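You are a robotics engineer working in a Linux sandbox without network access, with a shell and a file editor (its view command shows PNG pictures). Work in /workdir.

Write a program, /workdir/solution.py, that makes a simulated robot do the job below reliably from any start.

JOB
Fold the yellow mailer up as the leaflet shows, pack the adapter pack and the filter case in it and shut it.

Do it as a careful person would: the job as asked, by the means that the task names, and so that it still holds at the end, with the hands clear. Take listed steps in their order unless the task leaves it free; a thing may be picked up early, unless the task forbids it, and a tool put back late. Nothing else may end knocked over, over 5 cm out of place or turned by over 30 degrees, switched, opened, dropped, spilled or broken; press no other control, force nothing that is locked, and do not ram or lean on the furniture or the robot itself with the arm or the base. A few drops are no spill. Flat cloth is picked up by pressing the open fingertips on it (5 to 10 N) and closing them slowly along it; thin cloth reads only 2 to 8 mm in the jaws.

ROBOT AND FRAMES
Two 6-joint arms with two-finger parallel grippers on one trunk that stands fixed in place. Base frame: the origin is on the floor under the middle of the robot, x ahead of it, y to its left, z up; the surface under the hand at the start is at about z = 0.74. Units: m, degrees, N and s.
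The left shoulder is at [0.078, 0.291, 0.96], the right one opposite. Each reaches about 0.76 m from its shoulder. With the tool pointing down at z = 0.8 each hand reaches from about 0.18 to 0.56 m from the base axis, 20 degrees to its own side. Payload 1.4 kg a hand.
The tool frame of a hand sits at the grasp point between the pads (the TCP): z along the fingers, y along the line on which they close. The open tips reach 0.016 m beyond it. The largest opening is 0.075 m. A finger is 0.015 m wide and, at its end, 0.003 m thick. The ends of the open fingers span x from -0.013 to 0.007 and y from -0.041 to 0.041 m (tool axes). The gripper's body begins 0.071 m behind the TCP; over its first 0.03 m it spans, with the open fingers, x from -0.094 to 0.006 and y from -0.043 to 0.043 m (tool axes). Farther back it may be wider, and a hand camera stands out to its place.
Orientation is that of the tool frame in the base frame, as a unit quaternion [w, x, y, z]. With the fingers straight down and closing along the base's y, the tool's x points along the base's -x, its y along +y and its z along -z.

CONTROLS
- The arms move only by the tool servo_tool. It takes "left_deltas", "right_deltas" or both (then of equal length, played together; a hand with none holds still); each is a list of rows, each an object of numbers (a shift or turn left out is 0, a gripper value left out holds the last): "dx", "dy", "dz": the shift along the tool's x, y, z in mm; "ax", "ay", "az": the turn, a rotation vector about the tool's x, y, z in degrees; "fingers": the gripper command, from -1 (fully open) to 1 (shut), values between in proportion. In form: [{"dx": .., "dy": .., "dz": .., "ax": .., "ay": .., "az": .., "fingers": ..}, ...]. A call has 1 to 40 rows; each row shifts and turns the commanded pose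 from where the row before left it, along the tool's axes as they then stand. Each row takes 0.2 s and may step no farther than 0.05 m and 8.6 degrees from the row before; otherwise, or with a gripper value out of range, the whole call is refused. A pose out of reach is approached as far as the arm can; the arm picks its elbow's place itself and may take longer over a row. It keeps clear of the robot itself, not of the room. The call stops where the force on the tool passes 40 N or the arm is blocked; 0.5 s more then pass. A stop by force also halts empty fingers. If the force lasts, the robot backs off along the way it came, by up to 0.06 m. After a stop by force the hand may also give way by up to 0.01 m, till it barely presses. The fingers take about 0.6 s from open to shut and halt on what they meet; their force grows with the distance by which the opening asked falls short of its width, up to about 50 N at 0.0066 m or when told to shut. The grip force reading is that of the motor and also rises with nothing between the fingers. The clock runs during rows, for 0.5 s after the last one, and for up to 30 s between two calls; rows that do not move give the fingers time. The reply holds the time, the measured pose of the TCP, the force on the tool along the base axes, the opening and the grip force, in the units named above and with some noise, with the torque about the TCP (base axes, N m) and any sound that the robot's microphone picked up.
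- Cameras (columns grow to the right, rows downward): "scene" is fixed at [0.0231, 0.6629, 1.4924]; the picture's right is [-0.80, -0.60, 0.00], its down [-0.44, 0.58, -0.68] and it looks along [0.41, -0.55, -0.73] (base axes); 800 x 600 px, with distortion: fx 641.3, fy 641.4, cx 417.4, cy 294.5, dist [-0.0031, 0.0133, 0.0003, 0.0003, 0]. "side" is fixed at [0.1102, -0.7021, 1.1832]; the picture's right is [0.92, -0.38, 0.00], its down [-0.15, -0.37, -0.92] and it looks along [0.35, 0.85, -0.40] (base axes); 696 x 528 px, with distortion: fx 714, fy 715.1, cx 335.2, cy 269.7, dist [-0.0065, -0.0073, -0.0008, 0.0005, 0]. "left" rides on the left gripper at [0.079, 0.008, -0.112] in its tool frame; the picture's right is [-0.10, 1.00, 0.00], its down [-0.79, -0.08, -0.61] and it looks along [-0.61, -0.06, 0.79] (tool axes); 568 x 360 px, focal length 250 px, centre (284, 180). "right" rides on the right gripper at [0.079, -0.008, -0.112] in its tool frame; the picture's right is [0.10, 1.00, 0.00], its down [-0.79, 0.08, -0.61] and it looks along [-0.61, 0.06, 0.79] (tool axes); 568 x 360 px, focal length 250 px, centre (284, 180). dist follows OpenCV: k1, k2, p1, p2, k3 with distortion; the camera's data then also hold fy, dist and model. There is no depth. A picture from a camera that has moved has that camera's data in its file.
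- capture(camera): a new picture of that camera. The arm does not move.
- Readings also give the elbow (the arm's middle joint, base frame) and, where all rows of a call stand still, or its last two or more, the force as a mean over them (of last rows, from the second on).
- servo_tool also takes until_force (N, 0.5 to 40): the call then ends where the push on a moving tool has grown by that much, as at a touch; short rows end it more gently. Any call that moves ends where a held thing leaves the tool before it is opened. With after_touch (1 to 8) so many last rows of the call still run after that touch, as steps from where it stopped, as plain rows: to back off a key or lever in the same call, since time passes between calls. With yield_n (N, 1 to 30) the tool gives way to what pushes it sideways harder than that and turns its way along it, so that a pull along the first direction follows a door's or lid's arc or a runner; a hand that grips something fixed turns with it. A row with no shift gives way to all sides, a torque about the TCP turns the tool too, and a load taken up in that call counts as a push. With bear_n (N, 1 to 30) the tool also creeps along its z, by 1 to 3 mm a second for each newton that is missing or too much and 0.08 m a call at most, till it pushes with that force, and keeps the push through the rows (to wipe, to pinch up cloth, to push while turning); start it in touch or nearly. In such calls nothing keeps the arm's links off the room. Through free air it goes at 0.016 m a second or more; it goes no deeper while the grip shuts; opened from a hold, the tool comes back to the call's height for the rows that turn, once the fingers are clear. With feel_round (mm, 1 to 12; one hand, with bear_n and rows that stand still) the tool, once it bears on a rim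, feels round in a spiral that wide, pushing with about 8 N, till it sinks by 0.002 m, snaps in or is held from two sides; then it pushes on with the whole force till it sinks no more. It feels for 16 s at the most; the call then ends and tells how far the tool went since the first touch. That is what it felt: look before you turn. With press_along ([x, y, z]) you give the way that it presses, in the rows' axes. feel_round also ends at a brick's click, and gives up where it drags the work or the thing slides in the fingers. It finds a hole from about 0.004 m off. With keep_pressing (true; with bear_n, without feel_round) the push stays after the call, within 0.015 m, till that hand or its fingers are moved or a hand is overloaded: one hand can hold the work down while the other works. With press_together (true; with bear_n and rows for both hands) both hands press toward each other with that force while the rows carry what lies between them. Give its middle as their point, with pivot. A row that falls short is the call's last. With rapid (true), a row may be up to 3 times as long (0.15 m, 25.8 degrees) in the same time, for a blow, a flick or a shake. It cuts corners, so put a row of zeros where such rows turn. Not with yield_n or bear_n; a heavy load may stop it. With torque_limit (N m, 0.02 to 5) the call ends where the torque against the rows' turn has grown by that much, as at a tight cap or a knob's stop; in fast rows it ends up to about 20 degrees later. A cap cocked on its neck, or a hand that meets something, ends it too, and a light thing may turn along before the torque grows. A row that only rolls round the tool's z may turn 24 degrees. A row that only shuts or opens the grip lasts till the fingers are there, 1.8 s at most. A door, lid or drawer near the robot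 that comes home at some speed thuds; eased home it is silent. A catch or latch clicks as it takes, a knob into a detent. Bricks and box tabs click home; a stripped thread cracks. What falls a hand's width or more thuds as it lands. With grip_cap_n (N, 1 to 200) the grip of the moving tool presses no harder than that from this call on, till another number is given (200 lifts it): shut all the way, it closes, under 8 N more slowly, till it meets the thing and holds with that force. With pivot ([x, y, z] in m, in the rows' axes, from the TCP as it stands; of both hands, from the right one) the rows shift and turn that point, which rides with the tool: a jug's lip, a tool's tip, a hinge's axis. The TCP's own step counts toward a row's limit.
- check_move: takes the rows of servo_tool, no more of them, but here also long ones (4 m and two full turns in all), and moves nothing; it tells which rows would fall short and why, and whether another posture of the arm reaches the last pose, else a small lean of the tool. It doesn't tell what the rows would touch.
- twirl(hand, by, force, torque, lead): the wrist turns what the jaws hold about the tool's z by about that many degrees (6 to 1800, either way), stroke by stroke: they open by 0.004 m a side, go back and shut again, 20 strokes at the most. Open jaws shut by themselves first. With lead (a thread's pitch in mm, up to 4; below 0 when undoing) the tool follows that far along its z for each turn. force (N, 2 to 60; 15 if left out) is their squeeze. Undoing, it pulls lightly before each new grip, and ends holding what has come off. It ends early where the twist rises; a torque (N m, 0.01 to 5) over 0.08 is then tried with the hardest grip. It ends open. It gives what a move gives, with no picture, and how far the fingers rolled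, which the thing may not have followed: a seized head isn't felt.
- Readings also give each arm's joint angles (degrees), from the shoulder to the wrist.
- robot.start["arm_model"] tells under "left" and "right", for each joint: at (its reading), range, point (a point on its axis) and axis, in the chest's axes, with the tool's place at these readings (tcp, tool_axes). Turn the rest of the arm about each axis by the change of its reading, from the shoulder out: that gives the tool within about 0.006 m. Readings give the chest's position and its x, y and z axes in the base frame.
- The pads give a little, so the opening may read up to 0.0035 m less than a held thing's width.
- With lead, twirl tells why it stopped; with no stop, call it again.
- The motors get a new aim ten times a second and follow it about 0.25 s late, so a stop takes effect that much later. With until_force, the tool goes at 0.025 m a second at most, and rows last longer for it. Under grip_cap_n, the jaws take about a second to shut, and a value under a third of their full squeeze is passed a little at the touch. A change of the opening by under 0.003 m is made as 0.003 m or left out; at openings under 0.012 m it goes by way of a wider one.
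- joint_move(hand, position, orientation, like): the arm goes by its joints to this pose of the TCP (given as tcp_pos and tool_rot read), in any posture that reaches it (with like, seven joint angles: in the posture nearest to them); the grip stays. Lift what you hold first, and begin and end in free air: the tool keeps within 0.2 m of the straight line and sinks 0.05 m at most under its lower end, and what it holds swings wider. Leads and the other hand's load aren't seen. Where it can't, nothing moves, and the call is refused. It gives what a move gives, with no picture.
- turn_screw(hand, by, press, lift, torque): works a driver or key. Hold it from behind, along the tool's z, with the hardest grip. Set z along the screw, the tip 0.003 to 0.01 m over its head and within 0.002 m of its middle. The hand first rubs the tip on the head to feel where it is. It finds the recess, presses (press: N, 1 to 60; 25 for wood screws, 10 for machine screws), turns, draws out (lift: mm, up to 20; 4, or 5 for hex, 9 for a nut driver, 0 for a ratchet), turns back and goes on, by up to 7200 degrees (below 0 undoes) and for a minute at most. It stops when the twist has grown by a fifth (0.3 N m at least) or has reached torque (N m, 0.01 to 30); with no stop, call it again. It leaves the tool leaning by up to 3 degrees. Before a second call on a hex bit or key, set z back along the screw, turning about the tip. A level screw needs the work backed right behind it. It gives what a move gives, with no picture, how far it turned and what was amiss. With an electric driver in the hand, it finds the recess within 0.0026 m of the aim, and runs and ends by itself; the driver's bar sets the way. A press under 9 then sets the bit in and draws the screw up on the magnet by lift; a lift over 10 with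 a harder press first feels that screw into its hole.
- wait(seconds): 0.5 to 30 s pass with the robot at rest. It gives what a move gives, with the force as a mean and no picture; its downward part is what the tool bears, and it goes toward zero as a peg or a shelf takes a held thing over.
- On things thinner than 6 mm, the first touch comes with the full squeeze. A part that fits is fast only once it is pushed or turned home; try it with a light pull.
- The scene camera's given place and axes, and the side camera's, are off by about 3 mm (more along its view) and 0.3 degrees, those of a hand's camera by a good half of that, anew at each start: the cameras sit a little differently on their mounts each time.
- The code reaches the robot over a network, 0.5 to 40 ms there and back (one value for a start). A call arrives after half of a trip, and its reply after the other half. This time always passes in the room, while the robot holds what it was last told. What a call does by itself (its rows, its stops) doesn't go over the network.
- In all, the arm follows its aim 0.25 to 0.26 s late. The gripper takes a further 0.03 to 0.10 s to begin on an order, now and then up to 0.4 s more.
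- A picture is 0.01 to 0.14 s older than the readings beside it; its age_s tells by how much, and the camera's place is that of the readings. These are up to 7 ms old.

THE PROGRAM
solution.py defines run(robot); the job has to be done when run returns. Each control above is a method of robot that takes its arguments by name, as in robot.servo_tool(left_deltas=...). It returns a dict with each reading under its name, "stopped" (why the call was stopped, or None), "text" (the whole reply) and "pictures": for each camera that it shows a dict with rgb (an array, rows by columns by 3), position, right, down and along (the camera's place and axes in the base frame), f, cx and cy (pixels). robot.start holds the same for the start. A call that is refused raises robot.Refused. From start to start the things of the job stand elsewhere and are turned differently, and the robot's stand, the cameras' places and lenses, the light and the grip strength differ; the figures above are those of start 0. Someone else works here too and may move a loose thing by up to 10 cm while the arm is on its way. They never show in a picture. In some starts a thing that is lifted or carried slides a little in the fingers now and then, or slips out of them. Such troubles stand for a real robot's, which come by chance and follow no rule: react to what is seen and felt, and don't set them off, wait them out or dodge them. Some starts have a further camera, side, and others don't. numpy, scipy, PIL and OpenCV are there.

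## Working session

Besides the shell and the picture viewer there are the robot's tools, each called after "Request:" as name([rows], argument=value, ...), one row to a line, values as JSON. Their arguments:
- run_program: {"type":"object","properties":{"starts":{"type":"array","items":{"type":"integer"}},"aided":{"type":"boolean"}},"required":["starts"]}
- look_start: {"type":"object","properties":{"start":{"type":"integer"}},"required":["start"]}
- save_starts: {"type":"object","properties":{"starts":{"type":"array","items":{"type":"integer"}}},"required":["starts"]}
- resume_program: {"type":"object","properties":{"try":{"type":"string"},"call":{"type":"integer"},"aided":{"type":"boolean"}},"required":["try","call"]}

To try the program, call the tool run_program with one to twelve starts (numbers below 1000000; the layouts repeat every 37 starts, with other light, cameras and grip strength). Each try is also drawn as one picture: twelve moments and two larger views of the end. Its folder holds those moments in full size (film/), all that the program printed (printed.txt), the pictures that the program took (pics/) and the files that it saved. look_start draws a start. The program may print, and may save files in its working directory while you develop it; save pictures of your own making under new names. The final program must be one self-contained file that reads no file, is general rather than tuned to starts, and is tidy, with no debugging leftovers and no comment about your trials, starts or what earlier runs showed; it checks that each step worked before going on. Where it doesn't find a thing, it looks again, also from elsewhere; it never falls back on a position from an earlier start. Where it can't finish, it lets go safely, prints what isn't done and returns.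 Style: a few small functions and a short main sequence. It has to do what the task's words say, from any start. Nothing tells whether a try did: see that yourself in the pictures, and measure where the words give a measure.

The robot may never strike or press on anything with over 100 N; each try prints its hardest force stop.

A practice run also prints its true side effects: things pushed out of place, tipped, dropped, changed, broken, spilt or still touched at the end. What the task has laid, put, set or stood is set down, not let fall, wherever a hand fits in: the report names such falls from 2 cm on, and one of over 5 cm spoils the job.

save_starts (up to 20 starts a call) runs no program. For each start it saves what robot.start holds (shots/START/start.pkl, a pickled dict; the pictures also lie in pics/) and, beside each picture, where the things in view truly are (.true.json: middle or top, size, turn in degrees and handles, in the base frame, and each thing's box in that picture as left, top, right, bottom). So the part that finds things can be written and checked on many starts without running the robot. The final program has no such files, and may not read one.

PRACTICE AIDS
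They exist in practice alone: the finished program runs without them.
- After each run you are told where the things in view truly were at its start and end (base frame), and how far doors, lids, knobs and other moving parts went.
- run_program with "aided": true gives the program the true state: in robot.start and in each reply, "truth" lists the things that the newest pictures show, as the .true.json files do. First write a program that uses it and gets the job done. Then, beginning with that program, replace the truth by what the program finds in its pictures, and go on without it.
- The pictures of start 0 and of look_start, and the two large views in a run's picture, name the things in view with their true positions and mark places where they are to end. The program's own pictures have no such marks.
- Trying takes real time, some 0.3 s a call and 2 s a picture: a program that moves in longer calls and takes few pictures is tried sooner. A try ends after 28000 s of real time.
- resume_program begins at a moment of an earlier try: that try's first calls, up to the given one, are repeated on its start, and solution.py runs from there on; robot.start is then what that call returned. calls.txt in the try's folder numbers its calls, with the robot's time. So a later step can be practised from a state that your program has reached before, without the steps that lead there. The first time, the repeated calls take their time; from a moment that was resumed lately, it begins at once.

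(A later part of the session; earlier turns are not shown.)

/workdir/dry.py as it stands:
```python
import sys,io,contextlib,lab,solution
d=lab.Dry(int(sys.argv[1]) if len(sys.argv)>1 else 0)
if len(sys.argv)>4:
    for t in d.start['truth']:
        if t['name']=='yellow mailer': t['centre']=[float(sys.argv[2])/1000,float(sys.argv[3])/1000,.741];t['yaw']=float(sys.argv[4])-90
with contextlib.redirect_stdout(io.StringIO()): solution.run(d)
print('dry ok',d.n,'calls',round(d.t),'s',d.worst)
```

View /workdir/v/top0.png

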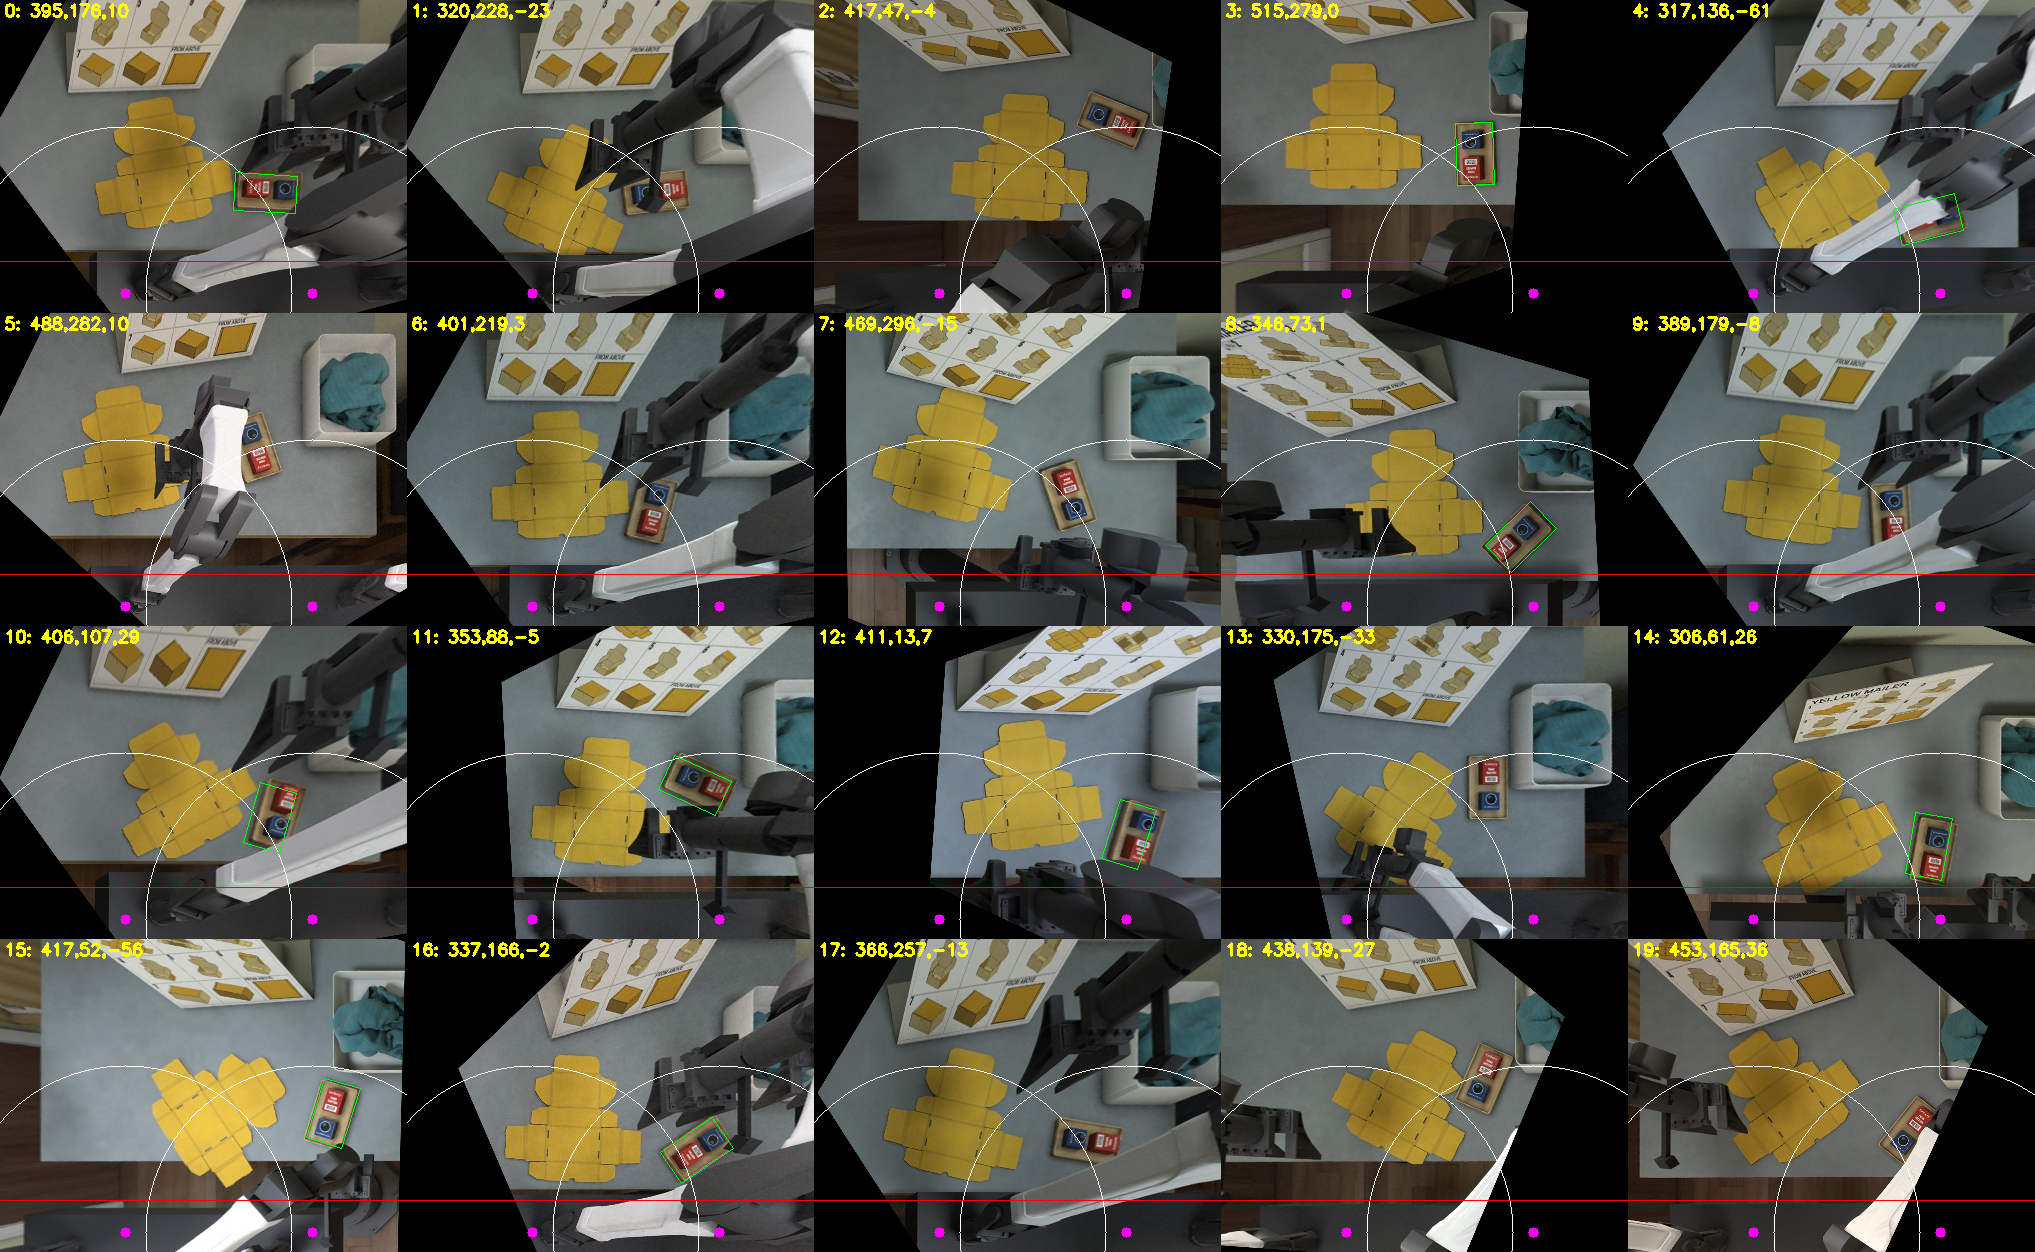

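```bash
cd /workdir && ls && wc -l core.py lab.py solution.py plan.py dry.py && cat core.py
```

```text
__pycache__
blank0.py
cal1.pkl
cal1.py
cal2.py
cal3.py
cal34.pkl
cal4.py
caps.pkl
caps.py
core.py
dev.py
dry.py
geo.py
gv.py
kin.py
lab.py
lib0.py
marks.pkl
old
p1.py
p10.py
p2.py
p3.py
p4.py
p5.py
p6.py
p7.py
p8.py
p9.py
pics
plan.py
runs
shots
sight34.pkl
solution.py
sp.npy
start0
state.pkl
stiff.py
t1.py
t2.py
tab.py
top.py
v
  512 core.py
  173 lab.py
  122 solution.py
   40 plan.py
    7 dry.py
  854 total
import re

import cv2
import numpy as np
from scipy.ndimage import map_coordinates
from scipy.optimize import least_squares

X, Y, Z = np.eye(3)
TABLE = 740.0
CARD = 2.6


class Failed(Exception):
    """A step that did not work."""


# ---------------------------------------------------------------- geometry

def turn(axis, degrees):
    return cv2.Rodrigues(np.radians(np.asarray(axis, float) * degrees))[0]


def rotvec(R):
    return np.degrees(cv2.Rodrigues(R)[0].ravel())


def pose(p=(0, 0, 0), R=np.eye(3)):
    T = np.eye(4)
    T[:3, :3], T[:3, 3] = R, p
    return T


def inv(T):
    return pose(-T[:3, :3].T @ T[:3, 3], T[:3, :3].T)


def apply(T, points):
    return np.asarray(points, float) @ T[:3, :3].T + T[:3, 3]


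def shift(v):
    """The pose for a shift and a rotation vector."""
    return pose(v[:3], turn(v[3:], 1))


def unshift(T):
    return np.r_[T[:3, 3], rotvec(T[:3, :3])]


def on_table(x, y, yaw):
    return pose((x, y, TABLE), turn(Z, yaw))


def place_of(T):
    return np.array([T[0, 3], T[1, 3], np.degrees(np.arctan2(T[1, 0], T[0, 0]))])


def wrap(degrees, period=360):
    return (degrees + period / 2) % period - period / 2


# ---------------------------------------------------------------- the blank
# Mailer frame: origin under the middle of the floor, x towards the lid, y to the left.

def whole(half):
    return half + [(x, -y) for x, y in half[::-1]]


def cut_panels():
    """name: (parent, a point on the crease, way out from the crease, outline)"""
    ear = [(59, 85), (59, 133), (63, 137.7), (99.5, 137.7), (113.8, 113), (115.5, 85)]
    panels = {
        'floor': (None, None, None, whole([(-56.5, 88.2), (56.5, 88.2)])),
        'front wall': ('floor', (-56.5, 0), -X,
                       whole([(-106.5, 1), (-109.7, 7.8), (-117.6, 11), (-117.6, 85), (-56.5, 85)])),
        'back wall': ('floor', (56.5, 0), X, whole([(56.5, 85), (117.5, 85)])),
        'lid': ('back wall', (117.5, 0), X, whole([(117.5, 77.3), (227.3, 77.3)])),
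        'tuck flap': ('lid', (227.3, 0), X,
                      whole([(227.3, 72.7), (262, 72.6), (272.5, 69.2), (279, 62.7), (282.1, 53)]))}
    for side, s in (('left', 1), ('right', -1)):
        for name, parent, crease, outline in (
                ('front ear', 'front wall', 85, [(-x, y) for x, y in ear]),
                ('back ear', 'back wall', 85, ear),
                ('outer wall', 'floor', 88.2, [(-57.5, 88.2), (-57.5, 149.3), (57.5, 149.3), (57.5, 88.2)]),
                ('wall top', f'{side} outer wall', 149.3, [(-54, 149.3), (-53.8, 156.2), (53.8, 156.2), (54, 149.3)]),
                ('inner wall', f'{side} wall top', 156.2, [(-53.8, 156.2), (-51, 215.9), (51, 215.9), (53.8, 156.2)]),
                ('lid wing', 'lid', 77.3, [(119.5, 77.3), (122.5, 88.5), (128, 98.3), (138.7, 110.2), (152.4, 120.4),
                                           (168, 129.3), (202.5, 129.3), (220.7, 77.3)])):
            panels[f'{side} {name}'] = (parent, (0, s * crease), s * Y, [(x, s * y) for x, y in outline])
    return panels


PANELS = cut_panels()
NAMES = list(PANELS)
CORNER = np.array([125, 225])


def flat_map():
    """The panel at each place of the flat blank, in half millimetres; -1 beside it."""
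    labels = np.full((900, 820), -1, np.int8)
    for i, (_, _, _, outline) in enumerate(PANELS.values()):
        cv2.fillPoly(labels, [np.round((outline + CORNER) * 32).astype(np.int32)], i, shift=4)
    return labels


LABELS = flat_map()


def panel_at(points):
    u, v = np.round((points[:, :2] + CORNER) * 2).astype(int).T
    return LABELS[v.clip(0, 899), u.clip(0, 819)]


def rim_points():
    """Points round each panel: panel, place, outward normal, and whether the card is cut there."""
    rows = []
    for i, (_, _, _, outline) in enumerate(PANELS.values()):
        P = np.c_[outline, np.zeros(len(outline))]
        Q = np.roll(P, -1, 0)
        sense = np.sign(np.cross(P, Q)[:, 2].sum())
        for a, b in zip(P, Q):
            length = np.linalg.norm(b - a)
            normal = sense * np.cross(b - a, Z) / length
            rows += [(i, *(a + (b - a) * t / length), *normal) for t in np.arange(3, length - 2.9, 4)]
    rows = np.array(rows)
    place, normal = rows[:, 1:4], rows[:, 4:]
    return rows[:, 0].astype(int), place, normal, panel_at(place + 0.8 * normal) < 0


OWNER, RIM, NORMAL, CUT = rim_points()


def panel_poses(fold):
    """Each panel's pose in the mailer frame; its own z = 0 is the middle of the card."""
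    poses = {'floor': pose((0, 0, CARD / 2))}
    for name in NAMES[1:]:
        parent, point, way, _ = PANELS[name]
        R, p = turn((way[1], -way[0], 0), fold[name]), np.r_[point, 0]
        poses[name] = poses[parent] @ pose(p - R @ p, R)
    return np.array(list(poses.values()))


class Mailer:
    """Where the mailer lies and how far each crease is folded."""

    def __init__(self, frame, fold=None):
        self.frame = frame
        self.fold = dict(fold or dict.fromkeys(NAMES[1:], 0.0))


# ---------------------------------------------------------------- pictures

class Picture:
    def __init__(self, data):
        self.data = data
        axes = np.array([data['right'], data['down'], data['along']], float).T
        self.pose = pose(np.array(data['position']) * 1000, turn(rotvec(axes), 1))
        self.rgb = cv2.GaussianBlur(np.asarray(data['rgb'], np.float32), (0, 0), 0.6)
        r, g, b = cv2.split(self.rgb)
        self.chroma = (r + g) / 2 - b
        self.yellow = 2 * (np.minimum(r, 1.25 * g) - b) / (r + g + 20)

    def project(self, points):
        """Pixels of points given in the camera's frame."""
        d = self.data
        x, y = np.moveaxis(points[..., :2] / np.maximum(points[..., 2:], 1), -1, 0)
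        k1, k2, p1, p2, k3 = d.get('dist', [0] * 5)
        r = np.minimum(x * x + y * y, 2)
        g = 1 + k1 * r + k2 * r ** 2 + k3 * r ** 3
        x, y = x * g + 2 * p1 * x * y + p2 * (r + 2 * x * x), y * g + p1 * (r + 2 * y * y) + 2 * p2 * x * y
        return np.stack([d['cx'] - 0.5 + d['f'] * x, d['cy'] - 0.5 + d.get('fy', d['f']) * y], -1)

    def pixels(self, points):
        return self.project(apply(inv(self.pose), points))


def sample(image, pixels, outside=np.nan):
    return map_coordinates(image, [pixels[..., 1], pixels[..., 0]], order=1, cval=outside)


def card_on_ray(poses, eye, points, skip):
    """How far along each ray from the eye (1 at its point) the nearest panel other than skip lies."""
    nearest = np.full(len(points), np.inf)
    for i, T in enumerate(poses):
        a, b = apply(inv(T), eye), apply(inv(T), points)
        t = a[2] / (a[2] - b[:, 2] + 1e-9)
        hit = (t > 0) & (t < 9) & (skip != i) & (panel_at(a + t.clip(0, 9)[:, None] * (b - a)) == i)
        nearest[hit] = np.minimum(nearest[hit], t[hit])
    return nearest


def carry(poses, owner, points):
    return np.einsum('nij,nj->ni', poses[owner, :3, :3], points) + poses[owner, :3, 3]


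def expected_edges(picture, mailer):
    """The rim points where the yellow should end in this picture: index, place, pixel and normal."""
    poses = inv(picture.pose) @ mailer.frame @ panel_poses(mailer.fold)
    facing = -np.sign((poses[:, :3, 2] * poses[:, :3, 3]).sum(1))[OWNER, None] * Z * CARD / 2
    points = carry(poses, OWNER, RIM + facing)
    pixel = picture.project(points)

    def seen_step(step):
        return picture.project(carry(poses, OWNER, RIM + facing + step)) - pixel

    normal = seen_step(np.cross(NORMAL, Z)) @ [[0, 1], [-1, 0]]
    normal /= np.linalg.norm(normal, axis=1)[:, None] + 1e-9
    spread = (seen_step(NORMAL) * normal).sum(1)
    normal *= np.sign(spread)[:, None]
    eye = np.zeros(3)
    beyond = points + np.c_[normal, 0 * spread] * points[:, 2:] * 3 / picture.data['f']
    bare = card_on_ray(poses, eye, beyond, OWNER) == np.inf
    dark_cut = CUT & ((seen_step(-2 * facing) * normal).sum(1) > 1)
    shown = card_on_ray(poses, eye, points, OWNER) > 0.98
    ok = shown & (bare | dark_cut) & (np.abs(spread) > 0.1) & (points[:, 2] > 40)
    ok &= np.isfinite(sample(picture.yellow, pixel))
    return np.flatnonzero(ok), (RIM + facing)[ok], pixel[ok], normal[ok]


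def nearest_edges(picture, pixel, normal, reach):
    """How far along each normal the yellow really ends; nan where it doesn't within reach."""
    steps = np.arange(-reach - 3, reach + 3.1, 0.5)
    line = pixel[:, None] + steps[:, None] * normal[:, None]
    chroma, yellow = sample(picture.chroma, line), sample(picture.yellow, line)
    drop = np.nan_to_num(chroma[:, 3:-7] - chroma[:, 7:-3])
    strong = (drop > 0.25 * np.maximum(chroma[:, :-10], 20)) & (yellow[:, :-10] > 0.55)
    peak = strong[:, 1:-1] & (drop[:, 1:-1] >= drop[:, :-2]) & (drop[:, 1:-1] > drop[:, 2:])
    k = np.argmax(peak * (reach + 1 - np.abs(steps[6:-6])), 1)
    a, b, c = (drop[np.arange(len(k)), k + j] for j in range(3))
    offset = steps[k + 6] + 0.25 * (a - c) / (a - 2 * b + c - 1e-6)
    return np.where(peak.any(1), offset, np.nan)


def fit(pictures, mailer, slack, loose, reaches=(20, 14, 9, 6, 4, 2, 2)):
    """Fit the mailer to the edges in the pictures. slack: the doubt in its pose, loose: that in
    the named creases. Gives the fitted mailer and the share of its expected edges that were found."""
    doubt = np.r_[slack, list(loose.values())]

    def varied(v):
        fold = {name: mailer.fold[name] + a for name, a in zip(loose, v[6:])}
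        return Mailer(mailer.frame @ shift(v[:6]), {**mailer.fold, **fold})

    def misfit(v):
        m = varied(v)
        poses = m.frame @ panel_poses(m.fold)
        return np.concatenate([((p.pixels(carry(poses, OWNER[i], rim)) - target) * normal).sum(1)
                               for p, i, rim, target, normal in matches])

    v = np.zeros(len(doubt))
    for reach in reaches:
        matches, expected = [], 1
        for picture in pictures:
            i, rim, pixel, normal = expected_edges(picture, varied(v))
            offset = nearest_edges(picture, pixel, normal, reach)
            ok = np.isfinite(offset)
            matches.append((picture, i[ok], rim[ok], (pixel + offset[:, None] * normal)[ok], normal[ok]))
            expected += len(i)
        error = misfit(v)
        J = np.array([(misfit(v + 0.01 * e) - error) / 0.01 for e in np.eye(len(v))]).T
        step, scale = np.zeros(len(v)), reach / 4
        for _ in range(6):
            weight = 0.1 / (scale ** 2 + (error + J @ step) ** 2)
            step = -np.linalg.solve(J.T * weight @ J + np.diag(doubt ** -2.0), J.T * weight @ error + v / doubt ** 2)
        v = v + step
    return varied(v), (np.abs(misfit(v)) < 1).sum() / expected


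# ---------------------------------------------------------------- the arms

DOWN = np.diag([-1.0, 1, -1])
FLANGE = pose((166.3, 0, -44), np.array([[0, 0, 1.0], [0, 1, 0], [-1, 0, 0]]))
TIP = np.array([3.0, 0, 15])
LIMITS = np.array([[-148, 173], [-88, 118], [14, 175], [-88, 88], [2, 178], [-118, 118]])
STIFFNESS = np.array([350, 420, 160, 21, 21, 14.0])
OPEN = 75.0


def forward(s, q):
    """The tool's pose for the joint angles of the left (s = 1) or right (s = -1) arm."""
    T = np.eye(4)
    for p, axis, angle in (((60, 300 * s, 960), -s * Z, q[0]), ((20, 0, 0), Y, q[1]), ((0, 0, 264), Y, q[2] - 90),
                           ((245, 0, 60), Y, q[3]), ((74, 0, 0), s * Z, q[4] - 90), ((0, 0, 0), -s * X, q[5])):
        T = T @ pose(p, turn(axis, angle))
    return T @ FLANGE


def joints(s, T):
    wrist = T @ inv(FLANGE)
    x, y, z = wrist[:3, 3] - (60, 300 * s, 960)
    swing = np.degrees(np.arctan2(y, x))
    R = turn(Z, -swing) @ wrist[:3, :3]
    aside = np.degrees(np.arcsin(np.clip(R[1, 0], -1, 1)))
    dip = wrap(np.degrees(np.arctan2(-R[2, 0], R[0, 0])) - 90) + 90
    R = (turn(Y, dip) @ turn(Z, aside)).T @ R
    r = np.hypot(x, y) - 20 - 74 * np.cos(np.radians(dip))
    h = z + 74 * np.sin(np.radians(dip))
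    d, upper, fore = np.hypot(r, h), 264, np.hypot(245, 60)
    if not 20 < d < upper + fore:
        raise Failed('a place is out of reach')
    shoulder = 90 - np.degrees(np.arctan2(h, r) + np.arccos((upper ** 2 + d * d - fore ** 2) / (2 * upper * d)))
    elbow = 180 - np.degrees(np.arccos((upper ** 2 + fore ** 2 - d * d) / (2 * upper * fore)) - np.arctan2(60, 245))
    return np.array([-s * swing, shoulder, elbow, dip - shoulder - elbow + 90, 90 + s * aside,
                     -s * np.degrees(np.arctan2(R[2, 1], R[1, 1]))])


def at(x, y, z, yaw=0, pitch=0, roll=0, gap=0, finger=0, push=0, fx=0, fy=0):
    """A stop of the left hand; the right hand takes its mirror image. The fingertips are at x, y, z:
    the middle between them, or the tip on the tool's +y (finger = 1) or -y (finger = -1) side.
    At yaw 0 the jaws close along y and the camera is on the -x side. pitch lowers the camera's side,
    roll lowers the -y side. gap is the opening, push the force downward, fx and fy that along x and y."""
    return np.array([x, y, z, yaw, pitch, roll, gap, finger, push, fx, fy], float)


def tool_pose(stop):
    R = turn(Z, stop[3]) @ turn(Y, -stop[4]) @ turn(X, stop[5]) @ DOWN
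    return pose(stop[:3] - R @ (TIP + stop[7] * stop[6] / 2 * Y), R)


def stop_of(T, gap, finger):
    R = T[:3, :3] @ DOWN
    angles = np.degrees([np.arctan2(R[1, 0], R[0, 0]), np.arcsin(R[2, 0]), np.arctan2(R[2, 1], R[2, 2])])
    return at(*apply(T, TIP + finger * gap / 2 * Y), *angles, gap, finger)


class Hand:
    """One arm: what it was last told, and how its true poses differ from its readings."""
    DOUBT = np.array([1, 1, 1, 3, 3, 3, 15, 15, 15, 1, 1, 1, 1.5, 1.5, 1.5, 0.2, 0.2, 0.2])

    def __init__(self, name, reply):
        self.name, self.s = name, 1 if name == 'left' else -1
        self.mirror = np.array([1, self.s, 1, self.s, 1, self.s, 1, self.s, 1, 1, self.s])
        self.set_errors(np.zeros(18))
        self.told = self.aim = self.reading(reply)
        self.gap = min(OPEN, reply[name + '_gripper_width'] * 1000)

    def set_errors(self, errors):
        """Six joint offsets, the shift of the arm's foot and that of the camera."""
        foot = pose((60, 300 * self.s, 900))
        self.errors, self.foot, self.mount = errors, foot @ shift(errors[6:12]) @ inv(foot), shift(errors[12:])

    def reading(self, reply):
        w, *v = reply[self.name + '_tool_rot']
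        sine = np.linalg.norm(v)
        return pose(np.array(reply[self.name + '_tcp_pos']) * 1000,
                    turn(np.array(v) / sine, 2 * np.degrees(np.arctan2(sine, w))))

    def true(self, reading):
        return self.foot @ forward(self.s, joints(self.s, reading) + self.errors[:6])

    def order(self, frame, stop):
        """What to tell the arm so that it comes to this stop and pushes as asked."""
        q = joints(self.s, inv(self.foot) @ frame @ tool_pose(stop))
        if stop[8:].any():
            tip = TIP + stop[7] * stop[6] / 2 * Y
            moved = np.array([apply(forward(self.s, q + 0.01 * e), tip) for e in np.eye(6)])
            levers = (moved - apply(forward(self.s, q), tip)) / np.radians(0.01) / 1000
            q = q + np.degrees(levers @ frame[:3, :3] @ (stop[9], stop[10], -stop[8]) / STIFFNESS)
        return forward(self.s, q - self.errors[:6])

    def path(self, frame, stops, speed):
        """Orders, one for each row, that lead through the stops."""
        stops = np.atleast_2d(stops) * self.mirror
        here = stop_of(inv(frame) @ self.true(self.told), self.gap, stops[0, 7])
        rows = []
        for there in stops:
            here[3] = there[3] + wrap(here[3] - there[3])
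            line = np.linspace(here, there, 9)
            orders = [self.order(frame, stop) for stop in line]
            steps = np.array([unshift(inv(a) @ b) for a, b in zip(orders, orders[1:])])
            seconds = 8 * max(np.linalg.norm(steps[:, :3], axis=1).max() / speed,
                              np.linalg.norm(steps[:, 3:], axis=1).max() / 41, abs(there[6] - here[6]) / 800)
            line = np.linspace(here, there, 2 + int(seconds / 0.2))[1:]
            rows += [(self.order(frame, stop), stop[6]) for stop in line]
            here = there.copy()
        return rows

    def row(self, order, gap):
        step = unshift(inv(self.told) @ order)
        step /= max(1, np.linalg.norm(step[:3]) / 49.5, np.linalg.norm(step[3:]) / 8.55)
        self.told, self.aim, self.gap = self.told @ shift(step), order, gap
        values = np.r_[step, np.clip(1 - 2 * gap / OPEN, -1, 1)]
        return dict(zip(('dx', 'dy', 'dz', 'ax', 'ay', 'az', 'fingers'), values.tolist()))


class Cell:
    """The robot and what is known of the things before it."""

    def __init__(self, robot):
        self.robot, self.reply = robot, robot.start
        self.left, self.right = Hand('left', self.reply), Hand('right', self.reply)
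        self.mailer = Mailer(on_table(0, 0, 0))

    def other(self, hand):
        return self.right if hand is self.left else self.left

    def park(self, hand):
        """The stop at which the hand is out of the other's way."""
        side = on_table(340, hand.s * 330 + 0.8 * self.mailer.frame[1, 3], 0)
        return stop_of(inv(self.mailer.frame) @ side @ tool_pose(at(0, 0, 200) * hand.mirror), 0, 0) * hand.mirror

    def move(self, plans, speed=240, frame=None, may_slip=False, **options):
        """Lead each hand through its stops, given in the mailer frame unless another is named."""
        frame = self.mailer.frame if frame is None else frame
        paths = {hand: hand.path(frame, stops, speed) for hand, stops in plans.items()}
        while any(paths.values()):
            count = min(40, max(map(len, paths.values())))
            rows = {hand.name + '_deltas': [hand.row(*(path[i] if i < len(path) else (hand.aim, hand.gap)))
                                            for i in range(count)] for hand, path in paths.items()}
            self.reply = self.robot.servo_tool(**rows, **options)
            stopped = self.reply['stopped']
            if stopped:
                for hand in (self.left, self.right):
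                    hand.told = hand.reading(self.reply)
                if not (may_slip and 'left the tool' in stopped):
                    raise Failed(f'the arm stopped: {stopped}')
                count = int(re.search(r'row (\d+)', stopped)[1])
                paths = {hand: paths.get(hand, [])[count:] + [(hand.aim, hand.gap)] for hand in (self.left, self.right)}
            else:
                paths = {hand: path[count:] for hand, path in paths.items()}

    def tip(self, hand, finger=0):
        """Where the hand's fingertips are, in the terms of its stops."""
        T = inv(self.mailer.frame) @ hand.true(hand.reading(self.reply))
        return stop_of(T, self.reply[hand.name + '_gripper_width'] * 1000, finger * hand.s) * hand.mirror

    def look(self, hand):
        """A picture from the hand's camera, with the camera's true pose."""
        picture = Picture(self.robot.capture(camera=hand.name)['pictures'][hand.name])
        picture.reading = hand.reading(self.reply)
        picture.on_tool = inv(picture.reading) @ picture.pose
        picture.pose = hand.true(picture.reading) @ hand.mount @ picture.on_tool
        return picture


def solve_errors(sightings, frame):
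    """Both arms' errors and the blank's place, from its poses as the hand cameras saw them."""
    hands = list(sightings)

    def misfit(v):
        rest = [v[:3] / 20]
        blank = frame @ pose((v[0], v[1], 0), turn(Z, v[2]))
        for hand, errors in zip(hands, v[3:].reshape(-1, 18)):
            hand.set_errors(errors)
            rest.append(errors / Hand.DOUBT)
            for reading, seen in sightings[hand]:
                rest.append(unshift(inv(blank) @ hand.true(reading) @ hand.mount @ seen) / [.4, .4, .4, .1, .1, .1])
        return np.concatenate(rest)

    best = least_squares(misfit, np.zeros(3 + 18 * len(hands)), method='lm').x
    return np.abs(misfit(best)).max(), frame @ pose((best[0], best[1], 0), turn(Z, best[2]))


# ---------------------------------------------------------------- steps

VIEWS = [at(-10, 130, 110, 0, 15, -45), at(-60, 60, 130, -20, 30, -20), at(-60, 90, 130, -70, 30, 25),
         at(-30, 100, 130, -80, 40, -5), at(-50, 90, 130, -30, 15, -20)]


def settle(stop):
    return [stop] * 3


def calibrate(cell):
    """Look at the flat blank from several sides with each hand and work out the arms' errors."""
    sightings = {}
    for hand in (cell.left, cell.right):
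        cell.move({cell.other(hand): [cell.park(cell.other(hand))]})
        sightings[hand] = []
        for view in VIEWS:
            cell.move({hand: settle(view)})
            picture = cell.look(hand)
            seen, share = fit([picture], cell.mailer, [20, 20, 20, 4, 4, 4], {}, (36, 28, 20, 14, 9, 6, 4, 2, 2))
            print(hand.name, round(share, 2), unshift(inv(cell.mailer.frame) @ seen.frame))
            if share > 0.5:
                sightings[hand].append((picture.reading, picture.on_tool @ inv(picture.pose) @ seen.frame))
    worst, cell.mailer.frame = solve_errors(sightings, cell.mailer.frame)
    print('worst', worst, place_of(cell.mailer.frame))


def changed(stop, **values):
    names = 'x y z yaw pitch roll gap finger push fx fy'.split()
    return np.array([values.get(name, old) for name, old in zip(names, stop)], float)


def above(stop, height):
    return changed(stop, z=stop[2] + height, push=0, fx=0, fy=0)


def press(cell, hand, stop, height=40):
    """Come down on a place and push on it."""
    cell.move({hand: [above(stop, height), above(stop, 8)]})
    cell.move({hand: [above(stop, 0), above(stop, 0), stop, stop]}, speed=50)


def arc(crease, radius, degrees, sense=1):
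    """Across and up of a point that swings about a crease."""
    return crease + sense * radius * np.cos(np.radians(degrees)), CARD / 2 + radius * np.sin(np.radians(degrees))




def way(degrees):
    return np.array([np.cos(np.radians(degrees)), np.sin(np.radians(degrees))])


def survey(cell, loose, view=at(-70, 130, 150, -40, 35, -15)):
    """Look at the mailer with both hands and fit its place and the named creases."""
    cell.move({cell.left: settle(view), cell.right: settle(view)})
    pictures = [cell.look(cell.left), cell.look(cell.right)]
    mailer, share = fit(pictures, cell.mailer, [15, 15, 1, 0.5, 0.5, 5], loose)
    cell.mailer = Mailer(on_table(*place_of(mailer.frame)), mailer.fold)
    return share
```

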